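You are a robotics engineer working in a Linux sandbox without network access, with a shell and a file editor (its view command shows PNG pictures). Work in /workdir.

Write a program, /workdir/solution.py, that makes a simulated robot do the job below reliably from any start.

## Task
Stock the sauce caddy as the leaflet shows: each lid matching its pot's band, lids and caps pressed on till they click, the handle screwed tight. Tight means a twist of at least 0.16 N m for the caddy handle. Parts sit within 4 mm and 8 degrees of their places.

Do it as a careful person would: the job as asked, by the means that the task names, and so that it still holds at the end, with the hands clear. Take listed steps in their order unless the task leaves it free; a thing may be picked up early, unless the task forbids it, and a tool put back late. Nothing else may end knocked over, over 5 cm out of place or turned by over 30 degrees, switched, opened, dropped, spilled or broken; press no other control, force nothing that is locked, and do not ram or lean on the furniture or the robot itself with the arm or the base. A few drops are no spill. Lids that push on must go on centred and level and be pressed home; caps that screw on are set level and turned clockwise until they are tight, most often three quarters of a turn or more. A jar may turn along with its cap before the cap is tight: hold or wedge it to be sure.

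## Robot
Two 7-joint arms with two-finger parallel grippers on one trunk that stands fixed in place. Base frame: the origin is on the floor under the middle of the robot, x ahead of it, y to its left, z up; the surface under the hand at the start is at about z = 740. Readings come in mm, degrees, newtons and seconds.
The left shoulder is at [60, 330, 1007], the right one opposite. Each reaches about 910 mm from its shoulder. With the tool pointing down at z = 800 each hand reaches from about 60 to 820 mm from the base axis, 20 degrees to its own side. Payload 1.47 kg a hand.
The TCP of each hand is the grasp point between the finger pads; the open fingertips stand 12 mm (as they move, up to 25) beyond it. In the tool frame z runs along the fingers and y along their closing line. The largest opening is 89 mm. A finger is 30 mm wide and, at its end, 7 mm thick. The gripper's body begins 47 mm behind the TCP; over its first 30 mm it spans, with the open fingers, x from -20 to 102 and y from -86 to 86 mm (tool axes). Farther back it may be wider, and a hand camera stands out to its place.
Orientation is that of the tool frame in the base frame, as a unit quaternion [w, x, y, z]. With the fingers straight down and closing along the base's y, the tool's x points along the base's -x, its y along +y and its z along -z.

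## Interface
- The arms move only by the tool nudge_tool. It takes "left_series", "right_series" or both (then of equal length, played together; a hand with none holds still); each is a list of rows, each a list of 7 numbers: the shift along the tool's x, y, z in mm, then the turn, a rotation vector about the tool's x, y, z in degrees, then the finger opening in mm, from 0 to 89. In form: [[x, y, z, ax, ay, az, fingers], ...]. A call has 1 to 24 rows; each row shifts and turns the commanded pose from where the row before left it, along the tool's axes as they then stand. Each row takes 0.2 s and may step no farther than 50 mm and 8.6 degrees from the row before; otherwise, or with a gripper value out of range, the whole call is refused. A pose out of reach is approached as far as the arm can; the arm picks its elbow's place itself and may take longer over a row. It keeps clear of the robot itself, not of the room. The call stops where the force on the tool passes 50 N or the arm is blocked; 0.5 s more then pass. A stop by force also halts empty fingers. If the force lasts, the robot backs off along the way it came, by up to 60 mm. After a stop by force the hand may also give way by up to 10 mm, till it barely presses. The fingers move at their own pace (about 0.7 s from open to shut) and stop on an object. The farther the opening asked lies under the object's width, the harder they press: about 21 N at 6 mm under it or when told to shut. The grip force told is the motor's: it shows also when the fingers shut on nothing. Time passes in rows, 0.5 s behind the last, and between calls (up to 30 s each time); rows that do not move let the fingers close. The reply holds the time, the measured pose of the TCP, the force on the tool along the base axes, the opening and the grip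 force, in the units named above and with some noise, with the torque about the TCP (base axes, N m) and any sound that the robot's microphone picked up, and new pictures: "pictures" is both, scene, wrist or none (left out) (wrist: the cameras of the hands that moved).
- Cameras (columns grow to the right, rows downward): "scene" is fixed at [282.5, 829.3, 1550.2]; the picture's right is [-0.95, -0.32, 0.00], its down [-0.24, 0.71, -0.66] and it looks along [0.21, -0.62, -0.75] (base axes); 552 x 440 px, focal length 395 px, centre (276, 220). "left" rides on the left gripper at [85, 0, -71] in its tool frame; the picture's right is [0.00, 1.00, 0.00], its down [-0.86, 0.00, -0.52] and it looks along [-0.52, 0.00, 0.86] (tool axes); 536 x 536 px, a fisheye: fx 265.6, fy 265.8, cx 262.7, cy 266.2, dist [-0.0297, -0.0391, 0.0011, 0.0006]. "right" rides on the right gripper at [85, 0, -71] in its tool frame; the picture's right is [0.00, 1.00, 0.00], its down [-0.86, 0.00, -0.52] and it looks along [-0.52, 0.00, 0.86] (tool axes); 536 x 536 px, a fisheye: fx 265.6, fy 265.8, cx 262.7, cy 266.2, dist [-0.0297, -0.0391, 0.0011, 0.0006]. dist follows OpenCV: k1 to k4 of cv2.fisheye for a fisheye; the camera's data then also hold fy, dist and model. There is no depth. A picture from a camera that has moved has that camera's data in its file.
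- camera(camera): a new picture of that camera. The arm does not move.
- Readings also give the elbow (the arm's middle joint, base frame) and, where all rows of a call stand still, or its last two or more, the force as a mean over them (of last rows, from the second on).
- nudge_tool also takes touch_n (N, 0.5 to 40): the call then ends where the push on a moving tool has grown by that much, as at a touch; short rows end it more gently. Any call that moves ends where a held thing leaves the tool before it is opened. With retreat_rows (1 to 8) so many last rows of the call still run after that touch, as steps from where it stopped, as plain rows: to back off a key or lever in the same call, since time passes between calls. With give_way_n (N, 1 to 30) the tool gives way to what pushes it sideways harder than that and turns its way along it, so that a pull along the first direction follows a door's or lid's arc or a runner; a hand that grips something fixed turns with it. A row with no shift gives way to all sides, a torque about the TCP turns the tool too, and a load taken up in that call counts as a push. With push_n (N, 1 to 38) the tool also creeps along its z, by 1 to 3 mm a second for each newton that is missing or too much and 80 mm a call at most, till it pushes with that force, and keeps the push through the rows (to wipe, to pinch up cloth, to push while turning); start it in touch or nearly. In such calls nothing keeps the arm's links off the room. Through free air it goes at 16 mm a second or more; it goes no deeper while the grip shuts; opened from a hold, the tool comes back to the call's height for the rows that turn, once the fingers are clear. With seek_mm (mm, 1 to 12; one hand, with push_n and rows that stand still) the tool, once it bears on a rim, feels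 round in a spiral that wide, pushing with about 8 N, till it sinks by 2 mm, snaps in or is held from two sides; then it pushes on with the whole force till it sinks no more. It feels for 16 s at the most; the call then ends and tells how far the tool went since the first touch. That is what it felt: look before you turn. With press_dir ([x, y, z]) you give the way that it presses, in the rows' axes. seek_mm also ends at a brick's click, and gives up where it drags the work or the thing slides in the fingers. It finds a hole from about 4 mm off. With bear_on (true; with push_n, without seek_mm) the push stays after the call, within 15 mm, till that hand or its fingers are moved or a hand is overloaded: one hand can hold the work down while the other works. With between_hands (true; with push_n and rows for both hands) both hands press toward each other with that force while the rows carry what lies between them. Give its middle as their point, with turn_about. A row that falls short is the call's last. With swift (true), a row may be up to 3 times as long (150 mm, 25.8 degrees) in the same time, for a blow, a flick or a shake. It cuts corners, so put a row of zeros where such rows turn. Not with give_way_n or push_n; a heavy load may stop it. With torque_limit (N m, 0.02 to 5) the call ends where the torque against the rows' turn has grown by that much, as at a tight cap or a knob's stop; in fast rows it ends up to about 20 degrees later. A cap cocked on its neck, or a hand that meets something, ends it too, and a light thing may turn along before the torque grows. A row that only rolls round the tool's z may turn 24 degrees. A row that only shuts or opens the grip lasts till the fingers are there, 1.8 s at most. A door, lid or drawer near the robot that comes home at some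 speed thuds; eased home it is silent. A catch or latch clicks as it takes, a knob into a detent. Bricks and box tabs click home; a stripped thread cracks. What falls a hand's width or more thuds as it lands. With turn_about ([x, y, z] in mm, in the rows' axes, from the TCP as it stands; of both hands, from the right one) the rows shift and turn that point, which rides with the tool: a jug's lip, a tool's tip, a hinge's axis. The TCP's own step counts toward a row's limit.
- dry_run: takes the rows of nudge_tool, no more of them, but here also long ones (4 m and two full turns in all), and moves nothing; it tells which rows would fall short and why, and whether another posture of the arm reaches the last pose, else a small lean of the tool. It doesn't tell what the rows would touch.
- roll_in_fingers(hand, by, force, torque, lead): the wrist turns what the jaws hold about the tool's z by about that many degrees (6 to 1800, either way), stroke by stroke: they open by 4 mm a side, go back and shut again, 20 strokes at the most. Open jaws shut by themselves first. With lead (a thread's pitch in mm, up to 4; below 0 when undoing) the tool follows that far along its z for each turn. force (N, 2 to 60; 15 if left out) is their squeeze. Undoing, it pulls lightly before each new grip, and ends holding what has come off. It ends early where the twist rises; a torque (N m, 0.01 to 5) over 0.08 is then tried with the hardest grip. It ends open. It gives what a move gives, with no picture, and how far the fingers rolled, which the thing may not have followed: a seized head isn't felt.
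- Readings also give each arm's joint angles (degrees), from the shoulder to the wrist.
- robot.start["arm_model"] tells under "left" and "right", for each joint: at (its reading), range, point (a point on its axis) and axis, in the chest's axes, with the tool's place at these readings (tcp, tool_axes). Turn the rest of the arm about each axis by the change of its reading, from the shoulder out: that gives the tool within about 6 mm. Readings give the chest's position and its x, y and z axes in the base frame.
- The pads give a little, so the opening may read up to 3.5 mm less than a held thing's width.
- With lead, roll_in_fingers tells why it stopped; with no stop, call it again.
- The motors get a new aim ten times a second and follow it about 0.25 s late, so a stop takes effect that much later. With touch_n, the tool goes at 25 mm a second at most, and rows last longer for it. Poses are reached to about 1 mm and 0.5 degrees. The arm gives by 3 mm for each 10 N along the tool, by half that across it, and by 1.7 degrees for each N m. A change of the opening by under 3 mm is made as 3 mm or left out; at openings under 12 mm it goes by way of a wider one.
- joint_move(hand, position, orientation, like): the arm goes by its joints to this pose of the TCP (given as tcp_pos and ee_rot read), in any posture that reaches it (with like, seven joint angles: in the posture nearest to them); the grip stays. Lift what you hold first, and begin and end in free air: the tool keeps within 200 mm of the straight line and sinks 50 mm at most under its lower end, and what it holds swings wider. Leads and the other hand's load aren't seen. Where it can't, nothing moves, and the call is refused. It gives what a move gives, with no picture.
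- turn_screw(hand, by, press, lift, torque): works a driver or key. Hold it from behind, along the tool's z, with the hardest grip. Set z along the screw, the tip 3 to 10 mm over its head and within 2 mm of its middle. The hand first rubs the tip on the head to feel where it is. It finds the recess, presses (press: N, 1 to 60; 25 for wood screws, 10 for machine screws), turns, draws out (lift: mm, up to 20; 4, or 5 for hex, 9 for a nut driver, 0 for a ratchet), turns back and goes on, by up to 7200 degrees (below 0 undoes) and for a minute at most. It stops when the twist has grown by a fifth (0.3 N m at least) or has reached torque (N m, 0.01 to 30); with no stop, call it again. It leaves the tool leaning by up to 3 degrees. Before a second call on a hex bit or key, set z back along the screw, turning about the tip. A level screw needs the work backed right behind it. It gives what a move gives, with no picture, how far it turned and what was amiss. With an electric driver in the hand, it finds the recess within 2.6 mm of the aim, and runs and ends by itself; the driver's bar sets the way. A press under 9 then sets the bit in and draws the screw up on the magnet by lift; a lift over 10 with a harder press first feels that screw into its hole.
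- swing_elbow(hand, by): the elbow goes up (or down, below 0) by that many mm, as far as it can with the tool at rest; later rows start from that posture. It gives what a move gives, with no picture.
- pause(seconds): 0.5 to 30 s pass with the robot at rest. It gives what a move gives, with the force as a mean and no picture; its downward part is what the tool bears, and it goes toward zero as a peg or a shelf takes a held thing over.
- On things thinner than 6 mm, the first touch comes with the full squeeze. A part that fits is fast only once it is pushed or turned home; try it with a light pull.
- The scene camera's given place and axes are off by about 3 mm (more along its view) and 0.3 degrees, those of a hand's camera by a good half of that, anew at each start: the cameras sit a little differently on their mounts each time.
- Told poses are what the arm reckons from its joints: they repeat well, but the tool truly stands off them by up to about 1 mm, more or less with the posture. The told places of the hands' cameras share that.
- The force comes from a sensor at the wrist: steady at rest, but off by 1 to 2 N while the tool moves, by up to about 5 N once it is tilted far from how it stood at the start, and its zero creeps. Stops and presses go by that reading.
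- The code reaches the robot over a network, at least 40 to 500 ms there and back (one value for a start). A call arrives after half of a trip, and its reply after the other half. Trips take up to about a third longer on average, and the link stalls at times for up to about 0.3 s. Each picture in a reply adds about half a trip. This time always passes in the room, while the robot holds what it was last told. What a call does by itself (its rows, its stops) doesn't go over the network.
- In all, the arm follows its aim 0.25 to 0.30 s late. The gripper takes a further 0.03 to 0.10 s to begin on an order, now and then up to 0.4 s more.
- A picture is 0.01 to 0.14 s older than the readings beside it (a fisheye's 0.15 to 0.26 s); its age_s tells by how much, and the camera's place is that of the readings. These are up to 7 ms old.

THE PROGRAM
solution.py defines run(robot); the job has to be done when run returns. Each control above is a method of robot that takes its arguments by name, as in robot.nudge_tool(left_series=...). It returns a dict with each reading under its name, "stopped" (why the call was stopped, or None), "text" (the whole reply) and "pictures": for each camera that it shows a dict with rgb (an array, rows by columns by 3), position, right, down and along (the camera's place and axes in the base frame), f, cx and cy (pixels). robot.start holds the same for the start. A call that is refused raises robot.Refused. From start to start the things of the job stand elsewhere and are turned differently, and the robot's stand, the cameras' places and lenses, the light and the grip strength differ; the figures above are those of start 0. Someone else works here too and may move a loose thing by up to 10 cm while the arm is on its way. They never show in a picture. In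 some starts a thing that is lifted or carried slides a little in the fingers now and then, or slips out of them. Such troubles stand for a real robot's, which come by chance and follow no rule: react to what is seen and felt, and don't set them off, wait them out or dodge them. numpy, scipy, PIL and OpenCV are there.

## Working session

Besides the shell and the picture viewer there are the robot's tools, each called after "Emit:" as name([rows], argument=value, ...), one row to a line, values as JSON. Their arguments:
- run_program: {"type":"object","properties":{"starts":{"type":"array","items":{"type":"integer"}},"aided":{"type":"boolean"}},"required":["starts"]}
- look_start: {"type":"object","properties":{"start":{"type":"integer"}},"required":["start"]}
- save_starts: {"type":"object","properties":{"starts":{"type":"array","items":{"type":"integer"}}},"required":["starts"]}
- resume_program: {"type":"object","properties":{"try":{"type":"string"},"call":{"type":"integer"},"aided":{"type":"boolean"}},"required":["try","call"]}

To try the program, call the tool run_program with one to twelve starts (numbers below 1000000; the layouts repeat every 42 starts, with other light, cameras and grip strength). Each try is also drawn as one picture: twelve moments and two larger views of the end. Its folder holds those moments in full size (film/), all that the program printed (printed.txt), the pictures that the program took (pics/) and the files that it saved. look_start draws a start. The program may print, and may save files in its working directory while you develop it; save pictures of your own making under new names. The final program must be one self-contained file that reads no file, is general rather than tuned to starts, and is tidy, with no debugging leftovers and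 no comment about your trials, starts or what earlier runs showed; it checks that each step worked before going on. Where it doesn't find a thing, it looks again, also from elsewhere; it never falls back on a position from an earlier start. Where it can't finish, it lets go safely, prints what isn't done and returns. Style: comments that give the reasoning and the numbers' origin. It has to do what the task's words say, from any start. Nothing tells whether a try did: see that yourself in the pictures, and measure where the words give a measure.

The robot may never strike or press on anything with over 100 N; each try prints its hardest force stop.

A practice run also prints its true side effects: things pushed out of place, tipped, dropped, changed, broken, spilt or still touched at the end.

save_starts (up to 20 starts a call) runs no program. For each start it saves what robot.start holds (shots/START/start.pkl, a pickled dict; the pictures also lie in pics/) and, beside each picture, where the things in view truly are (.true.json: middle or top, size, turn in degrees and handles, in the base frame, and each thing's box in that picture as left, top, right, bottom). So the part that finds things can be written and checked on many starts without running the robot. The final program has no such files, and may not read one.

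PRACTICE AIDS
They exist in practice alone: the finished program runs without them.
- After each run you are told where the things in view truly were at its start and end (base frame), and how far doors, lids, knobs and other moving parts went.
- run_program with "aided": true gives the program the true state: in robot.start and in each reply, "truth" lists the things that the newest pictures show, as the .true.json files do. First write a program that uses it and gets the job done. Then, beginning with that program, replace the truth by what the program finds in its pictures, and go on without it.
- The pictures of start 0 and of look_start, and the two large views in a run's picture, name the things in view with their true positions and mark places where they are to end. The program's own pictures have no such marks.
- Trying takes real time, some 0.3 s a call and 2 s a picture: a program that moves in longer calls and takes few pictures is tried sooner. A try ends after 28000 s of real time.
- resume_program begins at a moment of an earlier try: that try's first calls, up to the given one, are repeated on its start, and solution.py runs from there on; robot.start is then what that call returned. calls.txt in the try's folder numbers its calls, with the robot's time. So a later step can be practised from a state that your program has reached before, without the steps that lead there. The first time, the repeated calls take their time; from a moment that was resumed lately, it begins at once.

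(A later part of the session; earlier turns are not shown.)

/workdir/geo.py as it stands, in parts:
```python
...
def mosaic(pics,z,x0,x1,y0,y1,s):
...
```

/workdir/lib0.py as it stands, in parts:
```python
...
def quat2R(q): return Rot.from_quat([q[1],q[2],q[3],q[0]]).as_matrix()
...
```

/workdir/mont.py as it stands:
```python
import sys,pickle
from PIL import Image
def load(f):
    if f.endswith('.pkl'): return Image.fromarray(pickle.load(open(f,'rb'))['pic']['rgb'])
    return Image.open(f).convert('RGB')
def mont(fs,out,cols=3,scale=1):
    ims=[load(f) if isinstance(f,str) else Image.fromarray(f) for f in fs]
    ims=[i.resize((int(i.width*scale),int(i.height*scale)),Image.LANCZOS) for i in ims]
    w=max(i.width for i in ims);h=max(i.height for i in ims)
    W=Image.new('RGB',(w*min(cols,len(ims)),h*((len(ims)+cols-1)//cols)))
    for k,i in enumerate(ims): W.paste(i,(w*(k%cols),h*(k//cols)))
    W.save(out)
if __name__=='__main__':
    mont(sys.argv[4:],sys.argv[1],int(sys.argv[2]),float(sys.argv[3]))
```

View /workdir/v/a.png

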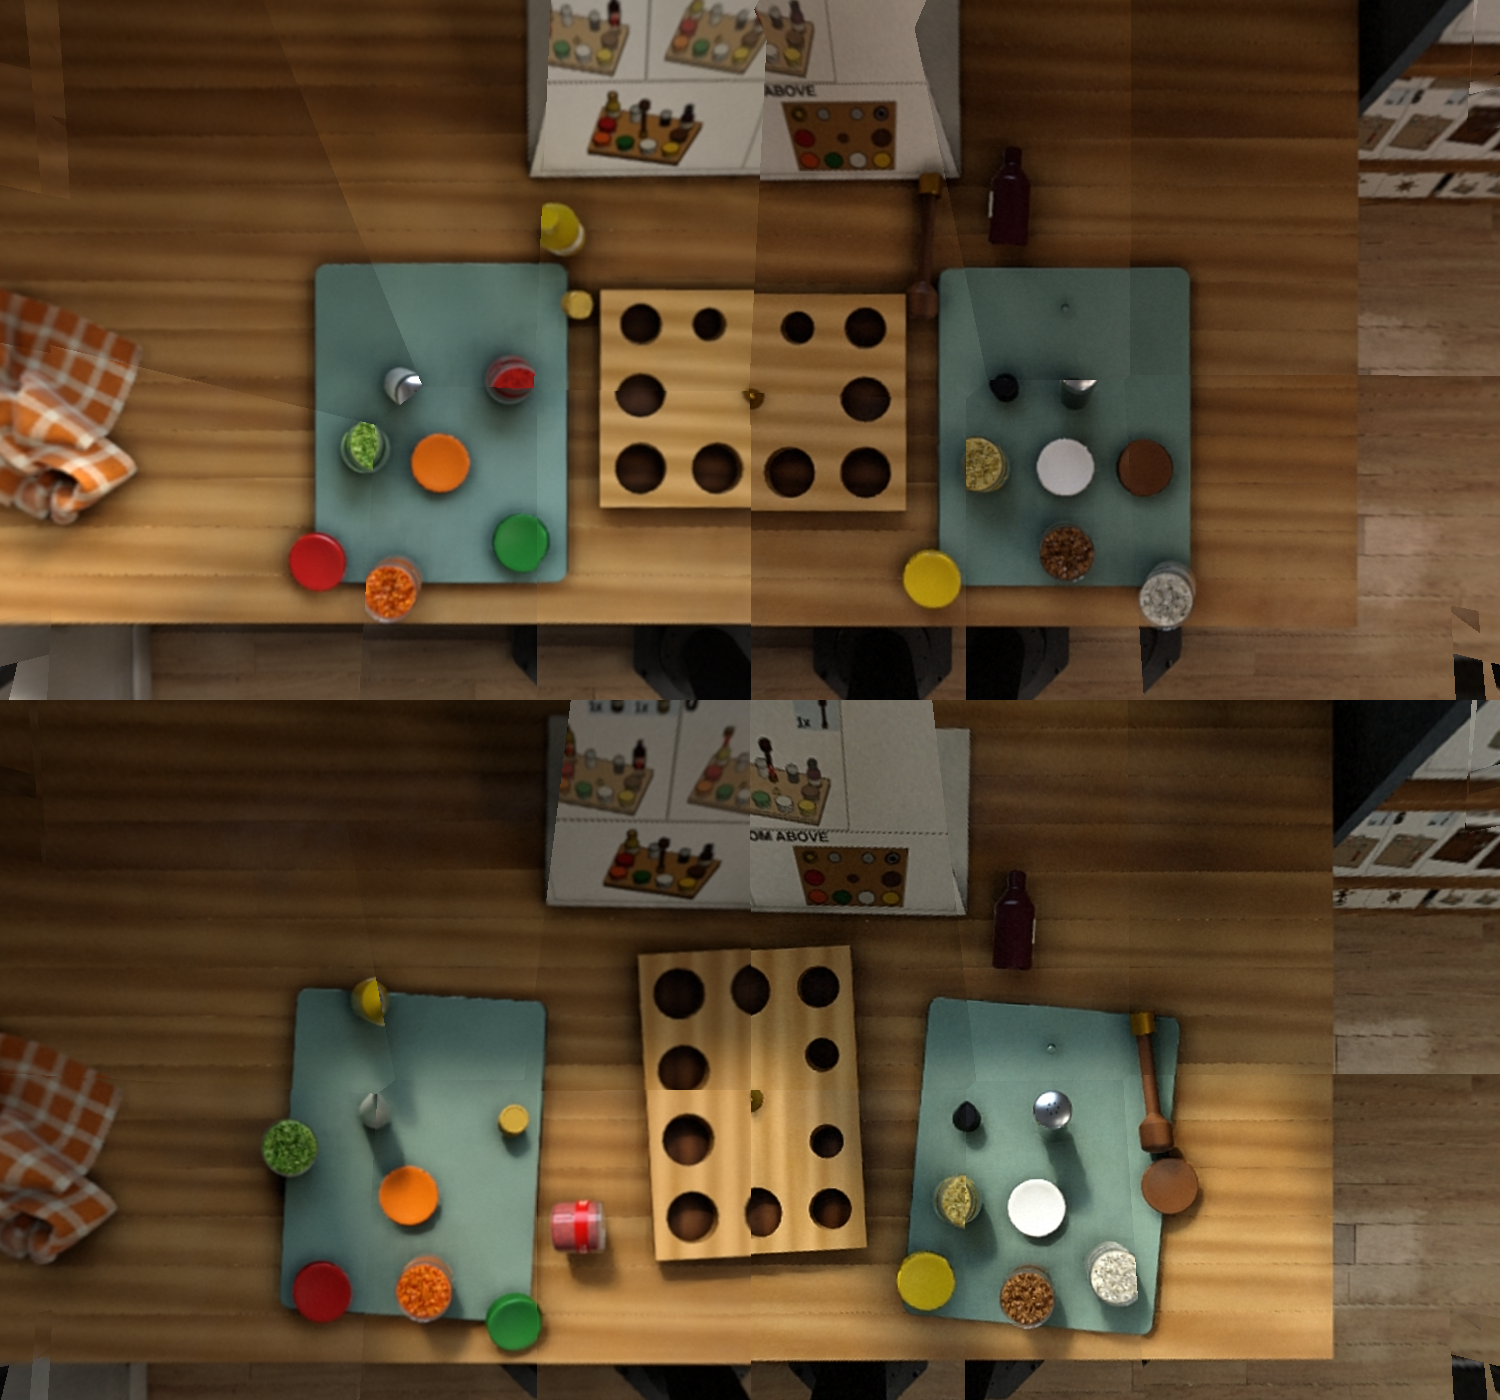

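Emit:
run_program(starts=[2,3,4,5,6,7,8,9,10,11,12,13], aided=true)

```text
start 2: the program ran to its end; ended at 19 s after 6 calls; force stops 0; side effects: none; picture: runs/008_start2/film.png
truly, at the start (base frame, mm): sauce caddy middle [617.0, 83.0, 760.0], turned -3.0 degrees; carrot pot middle [423.0, 388.0, 773.0], turned -114.0 degrees; celery pot middle [590.0, 336.0, 773.0], turned 166.0 degrees; onion pot middle [379.0, -227.0, 769.0], turned 38.0 degrees; garlic pot middle [511.0, -92.0, 770.0], turned -71.0 degrees; tomato pot middle [509.0, 221.0, 764.0], turned -3.0 degrees; walnut pot middle [470.0, -233.0, 773.0], turned -71.0 degrees; oil cruet middle [611.0, 421.0, 797.0], turned 156.0 degrees; vinegar cruet middle [738.0, -367.0, 787.0], turned -102.0 degrees; small salt shaker middle [528.0, 440.0, 783.0], turned -117.0 degrees; small pepper shaker middle [598.0, -303.0, 783.0], turned 127.0 degrees; orange pot lid middle [565.0, 521.0, 754.0], turned -103.0 degrees; green pot lid middle [400.0, 275.0, 753.0], turned 166.0 degrees; white pot lid middle [603.0, -210.0, 756.0], turned -135.0 degrees; yellow pot lid middle [427.0, -125.0, 756.0], turned -171.0 degrees; red pot lid middle [453.0, 465.0, 756.0], turned 86.0 degrees
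truly, at the end (base frame, mm): sauce caddy middle [617.0, 83.0, 760.0], turned -3.0 degrees; carrot pot middle [423.0, 388.0, 773.0], turned -114.0 degrees; celery pot middle [590.0, 336.0, 773.0], turned 166.0 degrees; onion pot middle [379.0, -227.0, 769.0], turned 38.0 degrees; garlic pot middle [511.0, -92.0, 770.0], turned -71.0 degrees; tomato pot middle [509.0, 221.0, 764.0], turned -3.0 degrees; walnut pot middle [470.0, -233.0, 773.0], turned -71.0 degrees; oil cruet middle [611.0, 421.0, 797.0], turned 156.0 degrees; vinegar cruet middle [738.0, -367.0, 787.0], turned -102.0 degrees; small salt shaker middle [528.0, 440.0, 783.0], turned -117.0 degrees; small pepper shaker middle [598.0, -303.0, 783.0], turned 127.0 degrees; orange pot lid middle [565.0, 521.0, 754.0], turned -103.0 degrees; green pot lid middle [400.0, 275.0, 753.0], turned 166.0 degrees; white pot lid middle [603.0, -210.0, 756.0], turned -135.0 degrees; yellow pot lid middle [427.0, -125.0, 756.0], turned -171.0 degrees; red pot lid middle [453.0, 465.0, 756.0], turned 86.0 degrees

start 3: the program ran to its end; ended at 16 s after 6 calls; force stops 0; side effects: none; picture: runs/008_start3/film.png
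truly, at the start (base frame, mm): sauce caddy middle [428.0, 130.0, 760.0], turned -90.0 degrees; carrot pot middle [270.0, 430.0, 773.0], turned -89.0 degrees; celery pot middle [426.0, 537.0, 773.0], turned -136.0 degrees; onion pot middle [285.0, -260.0, 773.0], turned -90.0 degrees; garlic pot middle [357.0, -60.0, 773.0], turned 82.0 degrees; tomato pot middle [371.0, 330.0, 773.0], turned 26.0 degrees; walnut pot middle [248.0, -183.0, 773.0], turned -54.0 degrees; oil cruet middle [576.0, 627.0, 760.0], turned 157.0 degrees; vinegar cruet middle [553.0, -144.0, 797.0], turned -94.0 degrees; small salt shaker middle [430.0, 450.0, 783.0], turned -33.0 degrees; small pepper shaker middle [443.0, -220.0, 783.0], turned -90.0 degrees; orange pot lid middle [348.0, 431.0, 756.0], turned -89.0 degrees; green pot lid middle [272.0, 350.0, 756.0], turned -89.0 degrees; white pot lid middle [363.0, -180.0, 756.0], turned -90.0 degrees; yellow pot lid middle [241.0, -56.0, 752.0], turned 173.0 degrees; red pot lid middle [328.0, 558.0, 755.0], turned 56.0 degrees
truly, at the end (base frame, mm): sauce caddy middle [428.0, 130.0, 760.0], turned -90.0 degrees; carrot pot middle [270.0, 430.0, 773.0], turned -89.0 degrees; celery pot middle [426.0, 537.0, 773.0], turned -136.0 degrees; onion pot middle [285.0, -260.0, 773.0], turned -90.0 degrees; garlic pot middle [357.0, -60.0, 773.0], turned 82.0 degrees; tomato pot middle [371.0, 330.0, 773.0], turned 26.0 degrees; walnut pot middle [248.0, -183.0, 773.0], turned -54.0 degrees; oil cruet middle [576.0, 627.0, 760.0], turned 157.0 degrees; vinegar cruet middle [553.0, -144.0, 797.0], turned -94.0 degrees; small salt shaker middle [430.0, 450.0, 783.0], turned -33.0 degrees; small pepper shaker middle [443.0, -220.0,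 783.0], turned -90.0 degrees; orange pot lid middle [348.0, 431.0, 756.0], turned -89.0 degrees; green pot lid middle [272.0, 350.0, 756.0], turned -89.0 degrees; white pot lid middle [363.0, -180.0, 756.0], turned -90.0 degrees; yellow pot lid middle [241.0, -56.0, 752.0], turned 173.0 degrees; red pot lid middle [328.0, 558.0, 755.0], turned 56.0 degrees

start 4: the program ran to its end; ended at 18 s after 6 calls; force stops 0; side effects: none; picture: runs/008_start4/film.png
truly, at the start (base frame, mm): sauce caddy middle [536.0, 72.0, 760.0], turned -92.0 degrees; carrot pot middle [435.0, 390.0, 773.0], turned -90.0 degrees; celery pot middle [486.0, 529.0, 769.0], turned 102.0 degrees; onion pot middle [476.0, -327.0, 773.0], turned 162.0 degrees; garlic pot middle [519.0, -165.0, 773.0], turned -93.0 degrees; tomato pot middle [594.0, 334.0, 773.0], turned 67.0 degrees; walnut pot middle [376.0, -316.0, 769.0], turned 36.0 degrees; oil cruet middle [734.0, 417.0, 787.0], turned -111.0 degrees; vinegar cruet middle [677.0, -187.0, 797.0], turned 102.0 degrees; small salt shaker middle [583.0, 506.0, 783.0], turned -133.0 degrees; small pepper shaker middle [604.0, -243.0, 783.0], turned 127.0 degrees; orange pot lid middle [513.0, 390.0, 756.0], turned -90.0 degrees; green pot lid middle [384.0, 298.0, 754.0], turned 101.0 degrees; white pot lid middle [514.0, -245.0, 756.0], turned -93.0 degrees; yellow pot lid middle [442.0, -171.0, 756.0], turned 93.0 degrees; red pot lid middle [406.0, 522.0, 752.0], turned -103.0 degrees
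truly, at the end (base frame, mm): sauce caddy middle [536.0, 72.0, 760.0], turned -92.0 degrees; carrot pot middle [435.0, 390.0, 773.0], turned -90.0 degrees; celery pot middle [486.0, 529.0, 769.0], turned 102.0 degrees; onion pot middle [476.0, -327.0, 773.0], turned 162.0 degrees; garlic pot middle [519.0, -165.0, 773.0], turned -93.0 degrees; tomato pot middle [594.0, 334.0, 773.0], turned 67.0 degrees; walnut pot middle [376.0, -316.0, 769.0], turned 36.0 degrees; oil cruet middle [734.0, 417.0, 787.0], turned -111.0 degrees; vinegar cruet middle [677.0, -187.0, 797.0], turned 102.0 degrees; small salt shaker middle [583.0, 506.0, 783.0], turned -133.0 degrees; small pepper shaker middle [604.0, -243.0, 783.0], turned 127.0 degrees; orange pot lid middle [513.0, 390.0, 756.0], turned -90.0 degrees; green pot lid middle [384.0, 298.0, 754.0], turned 101.0 degrees; white pot lid middle [514.0, -245.0, 756.0], turned -93.0 degrees; yellow pot lid middle [442.0, -171.0, 756.0], turned 93.0 degrees; red pot lid middle [406.0, 522.0, 752.0], turned -103.0 degrees

start 5: the program crashed; ended at 13 s after 6 calls; force stops 0; side effects: none; picture: runs/008_start5/film.png
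truly, at the start (base frame, mm): sauce caddy middle [428.0, -20.0, 760.0], turned -90.0 degrees; carrot pot middle [298.0, 286.0, 773.0], turned -85.0 degrees; celery pot middle [319.0, 396.0, 773.0], turned -83.0 degrees; onion pot middle [446.0, -435.0, 773.0], turned -168.0 degrees; garlic pot middle [270.0, -419.0, 773.0], turned 168.0 degrees; tomato pot middle [382.0, 213.0, 773.0], turned -85.0 degrees; walnut pot middle [285.0, -330.0, 773.0], turned -90.0 degrees; oil cruet middle [567.0, 264.0, 797.0], turned 24.0 degrees; vinegar cruet middle [585.0, -278.0, 787.0], turned -87.0 degrees; small salt shaker middle [451.0, 340.0, 783.0], turned -85.0 degrees; small pepper shaker middle [441.0, -316.0, 783.0], turned -11.0 degrees; orange pot lid middle [375.0, 293.0, 756.0], turned -85.0 degrees; green pot lid middle [253.0, 200.0, 753.0], turned -51.0 degrees; white pot lid middle [357.0, -356.0, 756.0], turned 166.0 degrees; yellow pot lid middle [252.0, -229.0, 756.0], turned 17.0 degrees; red pot lid middle [240.0, 386.0, 753.0], turned 86.0 degrees
truly, at the end (base frame, mm): sauce caddy middle [428.0, -20.0, 760.0], turned -90.0 degrees; carrot pot middle [298.0, 286.0, 773.0], turned -85.0 degrees; celery pot middle [319.0, 396.0, 773.0], turned -83.0 degrees; onion pot middle [446.0, -435.0, 773.0], turned -168.0 degrees; garlic pot middle [270.0, -419.0, 773.0], turned 168.0 degrees; tomato pot middle [382.0, 213.0, 773.0], turned -85.0 degrees; walnut pot middle [285.0, -330.0, 773.0], turned -90.0 degrees; oil cruet middle [567.0, 264.0, 797.0], turned 24.0 degrees; vinegar cruet middle [585.0, -278.0, 787.0], turned -87.0 degrees; small salt shaker middle [451.0, 340.0, 783.0], turned -85.0 degrees; small pepper shaker middle [441.0, -316.0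, 783.0], turned -11.0 degrees; orange pot lid middle [375.0, 293.0, 756.0], turned -85.0 degrees; green pot lid middle [253.0, 200.0, 753.0], turned -51.0 degrees; white pot lid middle [357.0, -356.0, 756.0], turned 166.0 degrees; red pot lid middle [240.0, 386.0, 753.0], turned 86.0 degrees; brown pot lid middle [360.0, -461.0, 754.0], turned 15.0 degrees
Traceback (most recent call last):
  File "solution.py", line 46, in run
    b.st=robot.nudge_tool(**rows,pictures='wrist')
         ~~~~~~~~~~~~~~~~^^^^^^^^^^^^^^^^^^^^^^^^^
Refused: row 1 steps farther than a row can; nothing moved

start 6: the program ran to its end; ended at 16 s after 6 calls; force stops 0; side effects: none; picture: runs/008_start6/film.png
truly, at the start (base frame, mm): sauce caddy middle [531.0, 194.0, 760.0], turned 175.0 degrees; carrot pot middle [399.0, 494.0, 773.0], turned 86.0 degrees; celery pot middle [388.0, 415.0, 773.0], turned -9.0 degrees; onion pot middle [432.0, -227.0, 773.0], turned -70.0 degrees; garlic pot middle [587.0, -174.0, 773.0], turned -64.0 degrees; tomato pot middle [584.0, 388.0, 773.0], turned 35.0 degrees; walnut pot middle [504.0, -42.0, 773.0], turned -75.0 degrees; oil cruet middle [735.0, 562.0, 787.0], turned -111.0 degrees; vinegar cruet middle [752.0, -131.0, 787.0], turned -6.0 degrees; small salt shaker middle [579.0, 489.0, 783.0], turned -105.0 degrees; small pepper shaker middle [591.0, -95.0, 783.0], turned -167.0 degrees; orange pot lid middle [504.0, 484.0, 756.0], turned -93.0 degrees; green pot lid middle [493.0, 373.0, 756.0], turned -29.0 degrees; white pot lid middle [595.0, -258.0, 755.0], turned -64.0 degrees; yellow pot lid middle [407.0, -41.0, 756.0], turned 114.0 degrees; red pot lid middle [429.0, 579.0, 756.0], turned 36.0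 degrees
truly, at the end (base frame, mm): sauce caddy middle [531.0, 194.0, 760.0], turned 175.0 degrees; carrot pot middle [399.0, 494.0, 773.0], turned 86.0 degrees; celery pot middle [388.0, 415.0, 773.0], turned -9.0 degrees; onion pot middle [432.0, -227.0, 773.0], turned -70.0 degrees; garlic pot middle [587.0, -174.0, 773.0], turned -64.0 degrees; tomato pot middle [584.0, 388.0, 773.0], turned 35.0 degrees; walnut pot middle [504.0, -42.0, 773.0], turned -75.0 degrees; oil cruet middle [735.0, 562.0, 787.0], turned -111.0 degrees; vinegar cruet middle [752.0, -131.0, 787.0], turned -6.0 degrees; small salt shaker middle [579.0, 489.0, 783.0], turned -105.0 degrees; small pepper shaker middle [591.0, -95.0, 783.0], turned -167.0 degrees; orange pot lid middle [504.0, 484.0, 756.0], turned -93.0 degrees; green pot lid middle [493.0, 373.0, 756.0], turned -29.0 degrees; white pot lid middle [595.0, -258.0, 755.0], turned -64.0 degrees; yellow pot lid middle [407.0, -41.0, 756.0], turned 114.0 degrees; red pot lid middle [429.0, 579.0, 756.0], turned 36.0 degrees

start 7: the program ran to its end; ended at 15 s after 6 calls; force stops 0; side effects: none; picture: runs/008_start7/film.png
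truly, at the start (base frame, mm): sauce caddy middle [559.0, 148.0, 760.0], turned -164.0 degrees; carrot pot middle [380.0, 459.0, 773.0], turned 92.0 degrees; celery pot middle [460.0, 550.0, 773.0], turned 3.0 degrees; onion pot middle [331.0, -319.0, 768.0], turned 65.0 degrees; garlic pot middle [538.0, -151.0, 773.0], turned -26.0 degrees; tomato pot middle [463.0, 360.0, 773.0], turned -90.0 degrees; walnut pot middle [350.0, -183.0, 773.0], turned -29.0 degrees; oil cruet middle [589.0, 415.0, 797.0], turned 13.0 degrees; vinegar cruet middle [693.0, -162.0, 787.0], turned -147.0 degrees; small salt shaker middle [477.0, 430.0, 783.0], turned 108.0 degrees; small pepper shaker middle [405.0, -281.0, 783.0], turned 53.0 degrees; orange pot lid middle [544.0, 575.0, 754.0], turned -71.0 degrees; green pot lid middle [364.0, 356.0, 756.0], turned 80.0 degrees; white pot lid middle [463.0, -180.0, 756.0], turned -90.0 degrees; yellow pot lid middle [365.0, -88.0, 756.0], turned 80.0 degrees; red pot lid middle [362.0, 556.0, 755.0], turned -121.0 degrees
truly, at the end (base frame, mm): sauce caddy middle [559.0, 148.0, 760.0], turned -164.0 degrees; carrot pot middle [380.0, 459.0, 773.0], turned 92.0 degrees; celery pot middle [460.0, 550.0, 773.0], turned 3.0 degrees; onion pot middle [331.0, -319.0, 768.0], turned 65.0 degrees; garlic pot middle [538.0, -151.0, 773.0], turned -26.0 degrees; tomato pot middle [463.0, 360.0, 773.0], turned -90.0 degrees; walnut pot middle [350.0, -183.0, 773.0], turned -29.0 degrees; oil cruet middle [589.0, 415.0, 797.0], turned 13.0 degrees; vinegar cruet middle [693.0, -162.0, 787.0], turned -147.0 degrees; small salt shaker middle [477.0, 430.0, 783.0], turned 108.0 degrees; small pepper shaker middle [405.0, -281.0, 783.0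], turned 53.0 degrees; orange pot lid middle [544.0, 575.0, 754.0], turned -71.0 degrees; green pot lid middle [364.0, 356.0, 756.0], turned 80.0 degrees; white pot lid middle [463.0, -180.0, 756.0], turned -90.0 degrees; yellow pot lid middle [365.0, -88.0, 756.0], turned 80.0 degrees; red pot lid middle [362.0, 556.0, 755.0], turned -121.0 degrees

start 8: the program ran to its end; ended at 15 s after 6 calls; force stops 0; side effects: none; picture: runs/008_start8/film.png
truly, at the start (base frame, mm): sauce caddy middle [535.0, 194.0, 760.0], turned -91.0 degrees; carrot pot middle [385.0, 490.0, 773.0], turned -90.0 degrees; celery pot middle [468.0, 600.0, 773.0], turned -165.0 degrees; onion pot middle [354.0, -307.0, 764.0], turned -174.0 degrees; garlic pot middle [466.0, -25.0, 773.0], turned 15.0 degrees; tomato pot middle [480.0, 397.0, 773.0], turned 46.0 degrees; walnut pot middle [336.0, -178.0, 773.0], turned -89.0 degrees; oil cruet middle [718.0, 678.0, 760.0], turned 138.0 degrees; vinegar cruet middle [723.0, -213.0, 760.0], turned 89.0 degrees; small salt shaker middle [543.0, 530.0, 783.0], turned -90.0 degrees; small pepper shaker middle [513.0, -213.0, 783.0], turned -43.0 degrees; orange pot lid middle [553.0, 618.0, 755.0], turned -89.0 degrees; green pot lid middle [345.0, 387.0, 754.0], turned 117.0 degrees; white pot lid middle [449.0, -138.0, 756.0], turned -91.0 degrees; yellow pot lid middle [360.0, -9.0, 755.0], turned -11.0 degrees; red pot lid middle [364.0, 587.0, 756.0], turned 80.0 degrees
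truly, at the end (base frame, mm): sauce caddy middle [535.0, 194.0, 760.0], turned -91.0 degrees; carrot pot middle [385.0, 490.0, 773.0], turned -90.0 degrees; celery pot middle [468.0, 600.0, 773.0], turned -165.0 degrees; onion pot middle [354.0, -307.0, 764.0], turned -174.0 degrees; garlic pot middle [466.0, -25.0, 773.0], turned 15.0 degrees; tomato pot middle [480.0, 397.0, 773.0], turned 46.0 degrees; walnut pot middle [336.0, -178.0, 773.0], turned -89.0 degrees; oil cruet middle [718.0, 678.0, 760.0], turned 138.0 degrees; vinegar cruet middle [723.0, -213.0, 760.0], turned 89.0 degrees; small salt shaker middle [543.0, 530.0, 783.0], turned -90.0 degrees; small pepper shaker middle [513.0, -213.0, 783.0], turned -43.0 degrees; orange pot lid middle [553.0, 618.0, 755.0], turned -89.0 degrees; green pot lid middle [345.0, 387.0, 754.0], turned 117.0 degrees; white pot lid middle [449.0, -138.0, 756.0], turned -91.0 degrees; yellow pot lid middle [360.0, -9.0, 755.0], turned -11.0 degrees; red pot lid middle [364.0, 587.0, 756.0], turned 80.0 degrees

start 9: the program ran to its end; ended at 17 s after 6 calls; force stops 0; side effects: none; picture: runs/008_start9/film.png
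truly, at the start (base frame, mm): sauce caddy middle [438.0, 39.0, 760.0], turned -91.0 degrees; carrot pot middle [282.0, 354.0, 773.0], turned -94.0 degrees; celery pot middle [440.0, 493.0, 771.0], turned -152.0 degrees; onion pot middle [243.0, -364.0, 773.0], turned 31.0 degrees; garlic pot middle [364.0, -186.0, 773.0], turned -91.0 degrees; tomato pot middle [435.0, 358.0, 773.0], turned 111.0 degrees; walnut pot middle [228.0, -287.0, 769.0], turned -85.0 degrees; oil cruet middle [551.0, 430.0, 797.0], turned 78.0 degrees; vinegar cruet middle [608.0, -199.0, 787.0], turned -155.0 degrees; small salt shaker middle [367.0, 442.0, 783.0], turned 53.0 degrees; small pepper shaker middle [344.0, -356.0, 783.0], turned -12.0 degrees; orange pot lid middle [360.0, 349.0, 756.0], turned -94.0 degrees; green pot lid middle [359.0, 248.0, 756.0], turned 93.0 degrees; white pot lid middle [362.0, -266.0, 756.0], turned -91.0 degrees; yellow pot lid middle [241.0, -156.0, 753.0], turned 57.0 degrees; red pot lid middle [263.0, 442.0, 756.0], turned 118.0 degrees
truly, at the end (base frame, mm): sauce caddy middle [438.0, 39.0, 760.0], turned -91.0 degrees; carrot pot middle [282.0, 354.0, 773.0], turned -94.0 degrees; celery pot middle [440.0, 493.0, 771.0], turned -152.0 degrees; onion pot middle [243.0, -364.0, 773.0], turned 31.0 degrees; garlic pot middle [364.0, -186.0, 773.0], turned -91.0 degrees; tomato pot middle [435.0, 358.0, 773.0], turned 111.0 degrees; walnut pot middle [228.0, -287.0, 769.0], turned -85.0 degrees; oil cruet middle [551.0, 430.0, 797.0], turned 78.0 degrees; vinegar cruet middle [608.0, -199.0, 787.0], turned -155.0 degrees; small salt shaker middle [367.0, 442.0, 783.0], turned 53.0 degrees; small pepper shaker middle [344.0, -356.0,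 783.0], turned -12.0 degrees; orange pot lid middle [360.0, 349.0, 756.0], turned -94.0 degrees; green pot lid middle [359.0, 248.0, 756.0], turned 93.0 degrees; white pot lid middle [362.0, -266.0, 756.0], turned -91.0 degrees; yellow pot lid middle [241.0, -156.0, 753.0], turned 57.0 degrees; red pot lid middle [263.0, 442.0, 756.0], turned 118.0 degrees

start 10: the program ran to its end; ended at 15 s after 6 calls; force stops 0; side effects: none; picture: runs/008_start10/film.png
truly, at the start (base frame, mm): sauce caddy middle [429.0, 183.0, 760.0], turned 2.0 degrees; carrot pot middle [228.0, 496.0, 769.0], turned 89.0 degrees; celery pot middle [386.0, 610.0, 773.0], turned 162.0 degrees; onion pot middle [266.0, -273.0, 769.0], turned -177.0 degrees; garlic pot middle [365.0, -57.0, 773.0], turned -93.0 degrees; tomato pot middle [347.0, 408.0, 773.0], turned -164.0 degrees; walnut pot middle [248.0, -122.0, 773.0], turned -38.0 degrees; oil cruet middle [515.0, 545.0, 797.0], turned 145.0 degrees; vinegar cruet middle [614.0, -184.0, 787.0], turned -103.0 degrees; small salt shaker middle [437.0, 405.0, 783.0], turned -39.0 degrees; small pepper shaker middle [436.0, -242.0, 783.0], turned 98.0 degrees; orange pot lid middle [410.0, 506.0, 756.0], turned 3.0 degrees; green pot lid middle [263.0, 363.0, 753.0], turned -61.0 degrees; white pot lid middle [361.0, -136.0, 756.0], turned -93.0 degrees; yellow pot lid middle [273.0, -24.0, 756.0], turned -32.0 degrees; red pot lid middle [233.0, 600.0, 752.0], turned 58.0 degrees
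truly, at the end (base frame, mm): sauce caddy middle [429.0, 183.0, 760.0], turned 2.0 degrees; carrot pot middle [228.0, 496.0, 769.0], turned 89.0 degrees; celery pot middle [386.0, 610.0, 773.0], turned 162.0 degrees; onion pot middle [266.0, -273.0, 769.0], turned -177.0 degrees; garlic pot middle [365.0, -57.0, 773.0], turned -93.0 degrees; tomato pot middle [347.0, 408.0, 773.0], turned -164.0 degrees; walnut pot middle [248.0, -122.0, 773.0], turned -38.0 degrees; oil cruet middle [515.0, 545.0, 797.0], turned 145.0 degrees; vinegar cruet middle [614.0, -184.0, 787.0], turned -103.0 degrees; small salt shaker middle [437.0, 405.0, 783.0], turned -39.0 degrees; small pepper shaker middle [436.0, -242.0, 783.0], turned 98.0 degrees; orange pot lid middle [410.0, 506.0, 756.0], turned 3.0 degrees; green pot lid middle [263.0, 363.0, 753.0], turned -61.0 degrees; white pot lid middle [361.0, -136.0, 756.0], turned -93.0 degrees; yellow pot lid middle [273.0, -24.0, 756.0], turned -32.0 degrees; red pot lid middle [233.0, 600.0, 752.0], turned 58.0 degrees

start 11: the program ran to its end; ended at 18 s after 6 calls; force stops 0; side effects: none; picture: runs/008_start11/film.png
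truly, at the start (base frame, mm): sauce caddy middle [591.0, 24.0, 760.0], turned 173.0 degrees; carrot pot middle [491.0, 325.0, 773.0], turned -91.0 degrees; celery pot middle [513.0, 420.0, 773.0], turned -90.0 degrees; onion pot middle [413.0, -334.0, 773.0], turned -95.0 degrees; garlic pot middle [503.0, -181.0, 773.0], turned -95.0 degrees; tomato pot middle [513.0, 260.0, 773.0], turned -90.0 degrees; walnut pot middle [419.0, -254.0, 773.0], turned -95.0 degrees; oil cruet middle [766.0, 292.0, 781.0], turned -61.0 degrees; vinegar cruet middle [689.0, -298.0, 797.0], turned 89.0 degrees; small salt shaker middle [592.0, 329.0, 783.0], turned -31.0 degrees; small pepper shaker middle [579.0, -155.0, 783.0], turned 130.0 degrees; orange pot lid middle [595.0, 450.0, 756.0], turned -97.0 degrees; green pot lid middle [404.0, 258.0, 756.0], turned -78.0 degrees; white pot lid middle [497.0, -260.0, 756.0], turned -95.0 degrees; yellow pot lid middle [415.0, -160.0, 756.0], turned 70.0 degrees; red pot lid middle [409.0, 471.0, 753.0], turned 142.0 degrees
truly, at the end (base frame, mm): sauce caddy middle [591.0, 24.0, 760.0], turned 173.0 degrees; carrot pot middle [491.0, 325.0, 773.0], turned -91.0 degrees; celery pot middle [513.0, 420.0, 773.0], turned -90.0 degrees; onion pot middle [413.0, -334.0, 773.0], turned -95.0 degrees; garlic pot middle [503.0, -181.0, 773.0], turned -95.0 degrees; tomato pot middle [513.0, 260.0, 773.0], turned -90.0 degrees; walnut pot middle [419.0, -254.0, 773.0], turned -95.0 degrees; oil cruet middle [766.0, 292.0, 781.0], turned -61.0 degrees; vinegar cruet middle [689.0, -298.0, 797.0], turned 89.0 degrees; small salt shaker middle [592.0, 329.0, 783.0], turned -31.0 degrees; small pepper shaker middle [579.0, -155.0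, 783.0], turned 130.0 degrees; orange pot lid middle [595.0, 450.0, 756.0], turned -97.0 degrees; green pot lid middle [404.0, 258.0, 756.0], turned -78.0 degrees; white pot lid middle [497.0, -260.0, 756.0], turned -95.0 degrees; yellow pot lid middle [415.0, -160.0, 756.0], turned 70.0 degrees; red pot lid middle [409.0, 471.0, 753.0], turned 142.0 degrees

start 12: the program ran to its end; ended at 16 s after 6 calls; force stops 0; side effects: none; picture: runs/008_start12/film.png
truly, at the start (base frame, mm): sauce caddy middle [572.0, 147.0, 760.0], turned -4.0 degrees; carrot pot middle [385.0, 440.0, 773.0], turned -90.0 degrees; celery pot middle [463.0, 520.0, 773.0], turned -90.0 degrees; onion pot middle [347.0, -298.0, 773.0], turned -23.0 degrees; garlic pot middle [463.0, -100.0, 773.0], turned -90.0 degrees; tomato pot middle [463.0, 360.0, 773.0], turned -90.0 degrees; walnut pot middle [449.0, -190.0, 773.0], turned 156.0 degrees; oil cruet middle [727.0, 357.0, 760.0], turned -90.0 degrees; vinegar cruet middle [696.0, -239.0, 787.0], turned 113.0 degrees; small salt shaker middle [526.0, 553.0, 783.0], turned -168.0 degrees; small pepper shaker middle [517.0, -171.0, 783.0], turned 14.0 degrees; orange pot lid middle [463.0, 440.0, 756.0], turned -90.0 degrees; green pot lid middle [348.0, 320.0, 752.0], turned 171.0 degrees; white pot lid middle [455.0, -289.0, 756.0], turned -169.0 degrees; yellow pot lid middle [385.0, -100.0, 756.0], turned -90.0 degrees; red pot lid middle [371.0, 562.0, 756.0], turned -142.0 degrees
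truly, at the end (base frame, mm): sauce caddy middle [572.0, 147.0, 760.0], turned -4.0 degrees; carrot pot middle [385.0, 440.0, 773.0], turned -90.0 degrees; celery pot middle [463.0, 520.0, 773.0], turned -90.0 degrees; onion pot middle [347.0, -298.0, 773.0], turned -23.0 degrees; garlic pot middle [463.0, -100.0, 773.0], turned -90.0 degrees; tomato pot middle [463.0, 360.0, 773.0], turned -90.0 degrees; walnut pot middle [449.0, -190.0, 773.0], turned 156.0 degrees; oil cruet middle [727.0, 357.0, 760.0], turned -90.0 degrees; vinegar cruet middle [696.0, -239.0, 787.0], turned 113.0 degrees; small salt shaker middle [526.0, 553.0, 783.0], turned -168.0 degrees; small pepper shaker middle [517.0, -171.0, 783.0], turned 14.0 degrees; orange pot lid middle [463.0, 440.0, 756.0], turned -90.0 degrees; green pot lid middle [348.0, 320.0, 752.0], turned 171.0 degrees; white pot lid middle [455.0, -289.0, 756.0], turned -169.0 degrees; yellow pot lid middle [385.0, -100.0, 756.0], turned -90.0 degrees; red pot lid middle [371.0, 562.0, 756.0], turned -142.0 degrees

start 13: the program ran to its end; ended at 16 s after 6 calls; force stops 0; side effects: none; picture: runs/008_start13/film.png
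truly, at the start (base frame, mm): sauce caddy middle [421.0, 82.0, 760.0], turned -86.0 degrees; carrot pot middle [240.0, 429.0, 773.0], turned -64.0 degrees; celery pot middle [339.0, 485.0, 773.0], turned -61.0 degrees; onion pot middle [268.0, -344.0, 773.0], turned 83.0 degrees; garlic pot middle [427.0, -334.0, 773.0], turned 126.0 degrees; tomato pot middle [257.0, 506.0, 773.0], turned -4.0 degrees; walnut pot middle [265.0, -233.0, 773.0], turned -89.0 degrees; oil cruet middle [497.0, 292.0, 797.0], turned -10.0 degrees; vinegar cruet middle [614.0, -341.0, 787.0], turned 111.0 degrees; small salt shaker middle [360.0, 322.0, 783.0], turned -80.0 degrees; small pepper shaker middle [339.0, -118.0, 783.0], turned 152.0 degrees; orange pot lid middle [353.0, 389.0, 756.0], turned -87.0 degrees; green pot lid middle [253.0, 306.0, 756.0], turned 95.0 degrees; white pot lid middle [337.0, -200.0, 756.0], turned -166.0 degrees; yellow pot lid middle [257.0, -123.0, 756.0], turned 95.0 degrees; red pot lid middle [437.0, 509.0, 756.0], turned -77.0 degrees
truly, at the end (base frame, mm): sauce caddy middle [421.0, 82.0, 760.0], turned -86.0 degrees; carrot pot middle [240.0, 429.0, 773.0], turned -64.0 degrees; celery pot middle [339.0, 485.0, 773.0], turned -61.0 degrees; onion pot middle [268.0, -344.0, 773.0], turned 83.0 degrees; garlic pot middle [427.0, -334.0, 773.0], turned 126.0 degrees; tomato pot middle [257.0, 506.0, 773.0], turned -4.0 degrees; walnut pot middle [265.0, -233.0, 773.0], turned -89.0 degrees; oil cruet middle [497.0, 292.0, 797.0], turned -10.0 degrees; vinegar cruet middle [614.0, -341.0, 787.0], turned 111.0 degrees; small salt shaker middle [360.0, 322.0, 783.0], turned -80.0 degrees; small pepper shaker middle [339.0, -118.0, 783.0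], turned 152.0 degrees; orange pot lid middle [353.0, 389.0, 756.0], turned -87.0 degrees; green pot lid middle [253.0, 306.0, 756.0], turned 95.0 degrees; white pot lid middle [337.0, -200.0, 756.0], turned -166.0 degrees; yellow pot lid middle [257.0, -123.0, 756.0], turned 95.0 degrees; red pot lid middle [437.0, 509.0, 756.0], turned -77.0 degrees
```

```bash
cd /workdir; for s in 2 3 4 6 7 8 9 10 11 12 13; do cp runs/008_start$s/survey.pkl sv/$s.pkl; done; cat > ov.py <<'E'
from geo import *
from mont import mont
import sys
o=[]
for s in sys.argv[1:]:
    D=pickle.load(open(f'sv/{s}.pkl','rb')); cx,cy,_=D['truth'][0]['centre']
    m=mosaic(D['pics'][2:14],750,cx-270,cx+370,cy-620,cy+620,1.9)
    m=(255*(m/255.)**.75).astype(np.uint8)
    cv2.putText(m,s,(5,20),0,.7,(255,255,0),2); o.append(m)
mont(o,'v/a.png',3)
E
python3 ov.py 2 3 4 6 7 8 9 10 11 12 13
```

```text
(no output)
```

View /workdir/v/a.png

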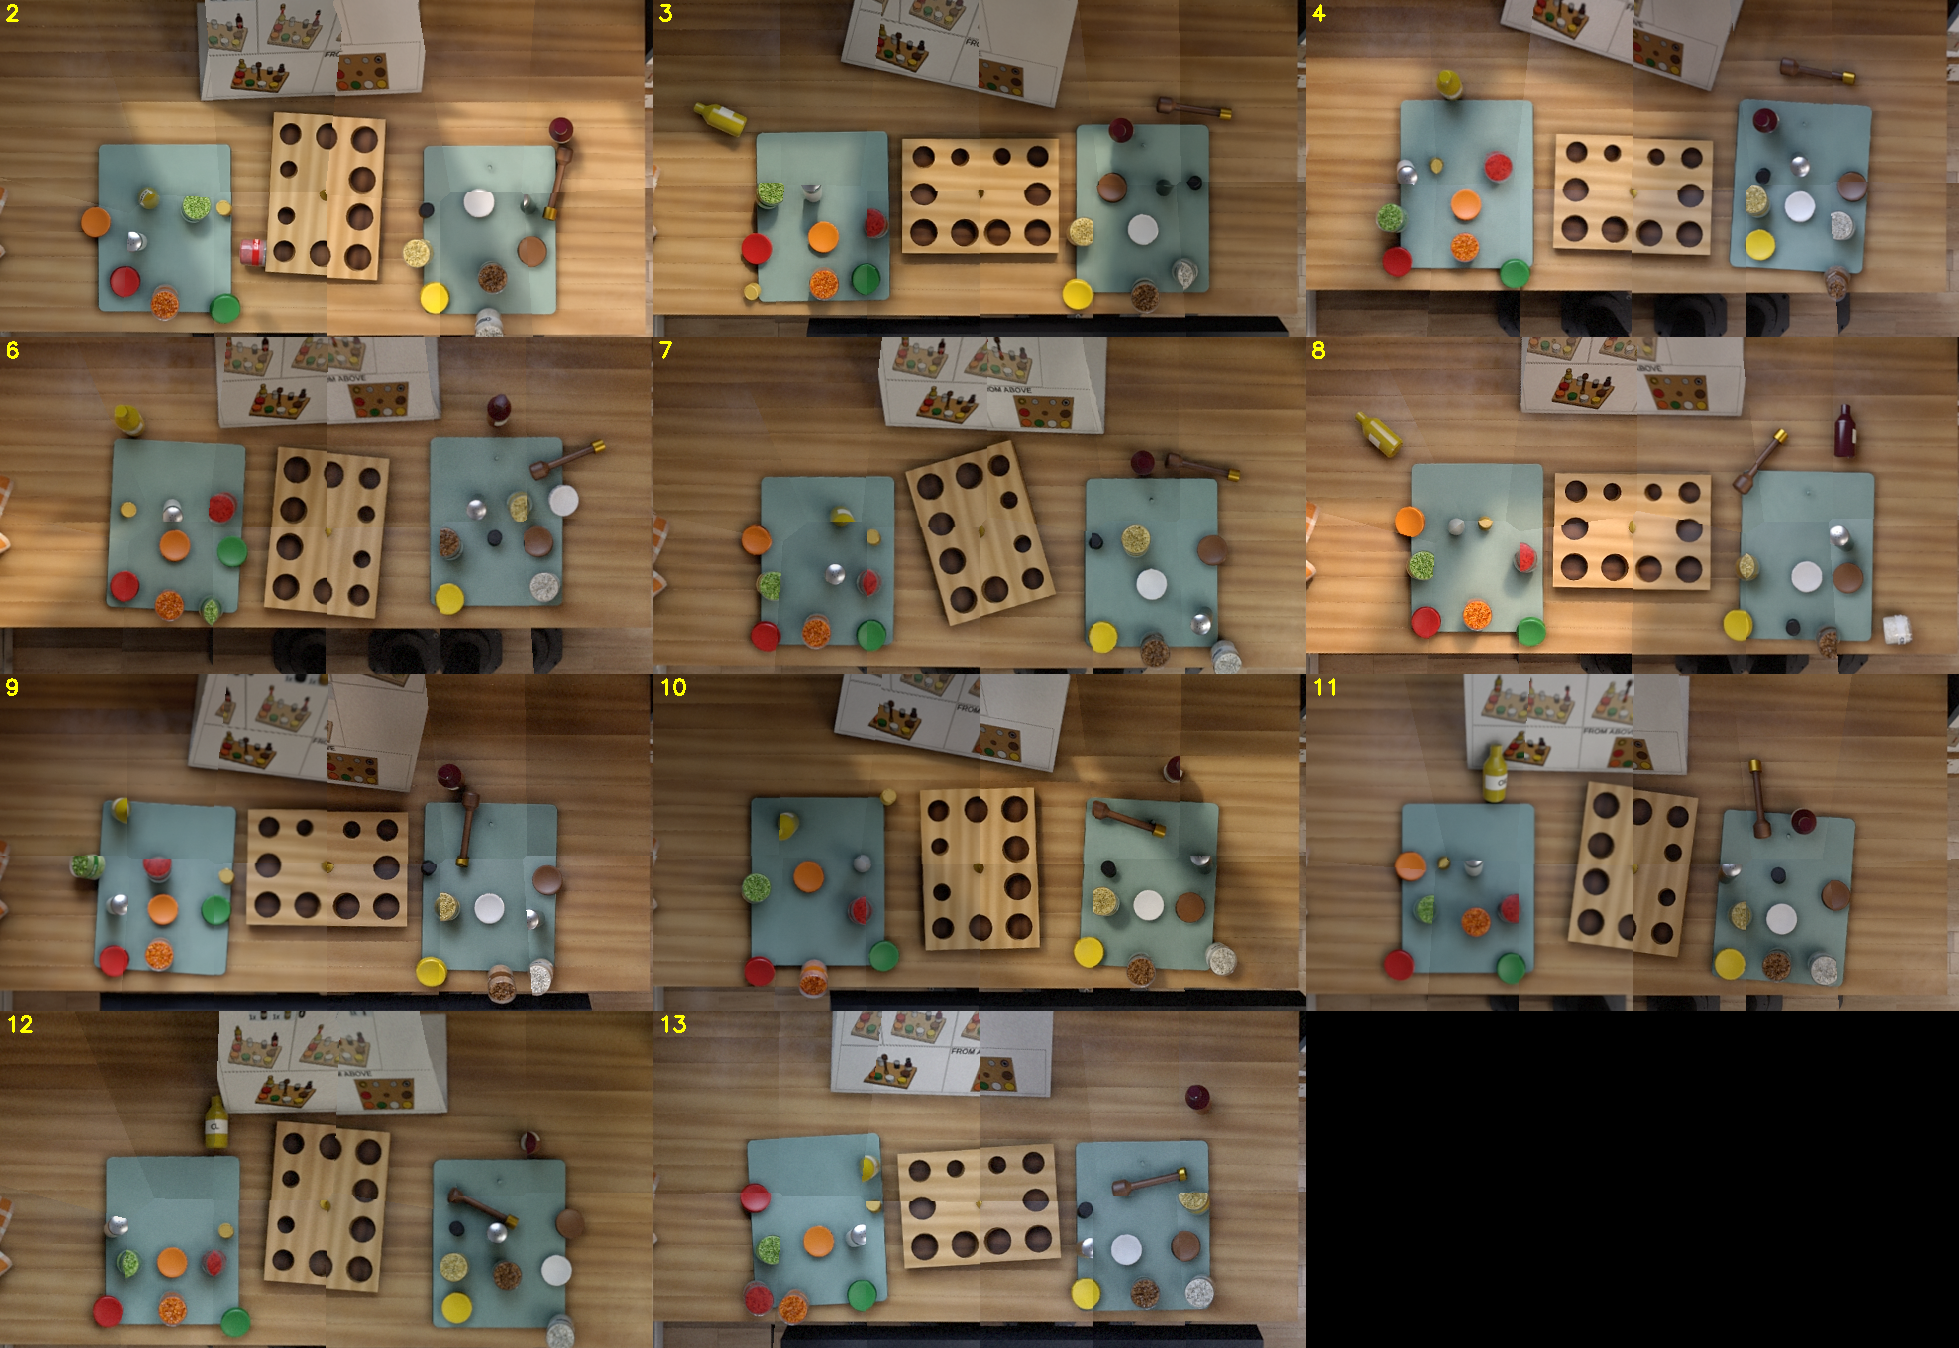

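```bash
cd /workdir; python3 -c "
from geo import *
from lib0 import quat2R,Rot
from mont import mont
np.set_printoptions(precision=3,suppress=True,linewidth=200)
o=[]
for s in range(12):
    S=pickle.load(open(f'shots/{s}/start.pkl','rb'))
    for h in ('left','right'):
        c=S['pictures'][h]; R=quat2R(S[h+'_ee_rot']); p=np.array(S[h+'_tcp_pos'])
        if s<6: print(s,h,R.T@(c['position']-p),R.T@c['along'],R.T@c['right'],c['f'],c['fy'],c['cx'],c['cy'],c['dist'],c['rgb'].shape,S[h+'_width'])
        if s<6: o.append(c['rgb'][290:480])
mont(o,'v/a.png',3)
for s in range(0,42,5):
    S=pickle.load(open(f'shots/{s}/start.pkl','rb')); print(S['left_tcp_pos'],S['right_tcp_pos'],S['chest position'],S['arm_model']['left']['point'][0],S['pictures']['scene']['position'])
"
```

```text
0 left [ 85.2  -1.1 -70.3] [-0.519 -0.     0.855] [0.001 1.    0.001] 265.6 265.8 262.7 266.2 [-0.03  -0.039  0.001  0.001] (536, 536, 3) 88.7
0 right [ 84.8    -0.079 -69.8  ] [-0.519 -0.001  0.855] [-0.     1.     0.001] 265.6 265.8 262.7 266.2 [-0.03  -0.039  0.001  0.001] (536, 536, 3) 88.7
1 left [ 84.846  -1.143 -70.326] [-0.516  0.001  0.857] [-0.     1.    -0.001] 265.6 265.8 262.7 266.2 [-0.03  -0.039  0.001  0.001] (536, 536, 3) 89.0
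1 right [ 84.8   0.4 -69.6] [-0.517  0.     0.856] [0.001 1.    0.   ] 265.6 265.8 262.7 266.2 [-0.03  -0.039  0.001  0.001] (536, 536, 3) 89.0
2 left [ 84.8  -1.  -70.6] [-0.517  0.002  0.856] [ 0.001  1.    -0.001] 265.6 265.8 262.7 266.2 [-0.03  -0.039  0.001  0.001] (536, 536, 3) 88.7
2 right [ 84.86   0.2  -69.87] [-0.517  0.001  0.856] [-0.001  1.    -0.002] 265.6 265.8 262.7 266.2 [-0.03  -0.039  0.001  0.001] (536, 536, 3) 88.7
3 left [ 86.201  -0.328 -70.2  ] [-0.517 -0.002  0.856] [-0.002  1.     0.001] 265.6 265.8 262.7 266.2 [-0.03  -0.039  0.001  0.001] (536, 536, 3) 88.8
3 right [ 84.5    -0.031 -69.8  ] [-0.517 -0.003  0.856] [-0.002  1.     0.003] 265.6 265.8 262.7 266.2 [-0.03  -0.039  0.001  0.001] (536, 536, 3) 88.8
4 left [ 83.901  -0.432 -70.4  ] [-0.517 -0.     0.856] [-0.001  1.    -0.001] 265.6 265.8 262.7 266.2 [-0.03  -0.039  0.001  0.001] (536, 536, 3) 88.8
4 right [ 85.26    0.6   -70.071] [-0.517  0.001  0.856] [-0.001  1.    -0.001] 265.6 265.8 262.7 266.2 [-0.03  -0.039  0.001  0.001] (536, 536, 3) 88.8
5 left [ 86.     -0.128 -70.6  ] [-0.517  0.001  0.856] [ 0.  1. -0.] 265.6 265.8 262.7 266.2 [-0.03  -0.039  0.001  0.001] (536, 536, 3) 88.8
5 right [ 84.56   -0.208 -70.069] [-0.516  0.002  0.856] [ 0.003  1.    -0.001] 265.6 265.8 262.7 266.2 [-0.03  -0.039  0.001  0.001] (536, 536, 3) 88.8
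[458.2, 213.5, 992.5] [377.8, -104.2, 1088.3] [-0.0, -0.1, 1006.9] [60.0, 330.0, 0.0] [ 282.5  829.3 1550.2]
[391.2, 26.1, 1079.1] [406.3, -375.6, 1064.1] [-0.1, 0.1, 1007.0] [60.0, 330.0, 0.0] [-120.6 -595.8 1545.8]
[378.9, 265.3, 1092.9] [382.8, -83.3, 1057.8] [-0.0, -0.1, 1007.0] [60.0, 330.0, 0.0] [ 288.   986.  1447.4]
[388.3, 48.1, 1091.8] [404.2, -343.3, 1092.1] [0.1, -0.1, 1007.2] [60.0, 330.0, 0.0] [  34.2  757.1 2058. ]
[385.0, 71.8, 1059.7] [441.5, -255.3, 1001.5] [0.0, 0.1, 1007.1] [60.0, 330.0, 0.0] [  99.7  766.1 1504.6]
[430.7, 167.8, 1009.5] [522.9, -324.4, 1008.5] [-0.0, 0.2, 1007.0] [60.0, 330.0, 0.0] [ 303.2  878.2 1477.7]
[515.4, 98.8, 984.0] [375.8, -270.2, 1084.1] [-0.1, -0.1, 1007.0] [60.0, 330.0, 0.0] [ 195.   820.9 1558.8]
[382.0, 86.4, 1071.2] [483.7, -368.0, 1023.6] [-0.0, 0.2, 1006.8] [60.0, 330.0, 0.0] [  17.   747.4 1419.3]
[567.3, 311.5, 1003.9] [445.4, -125.8, 1037.0] [-0.0, -0.0, 1007.1] [60.0, 330.0, 0.0] [ -24.9  992.6 1109.6]
```

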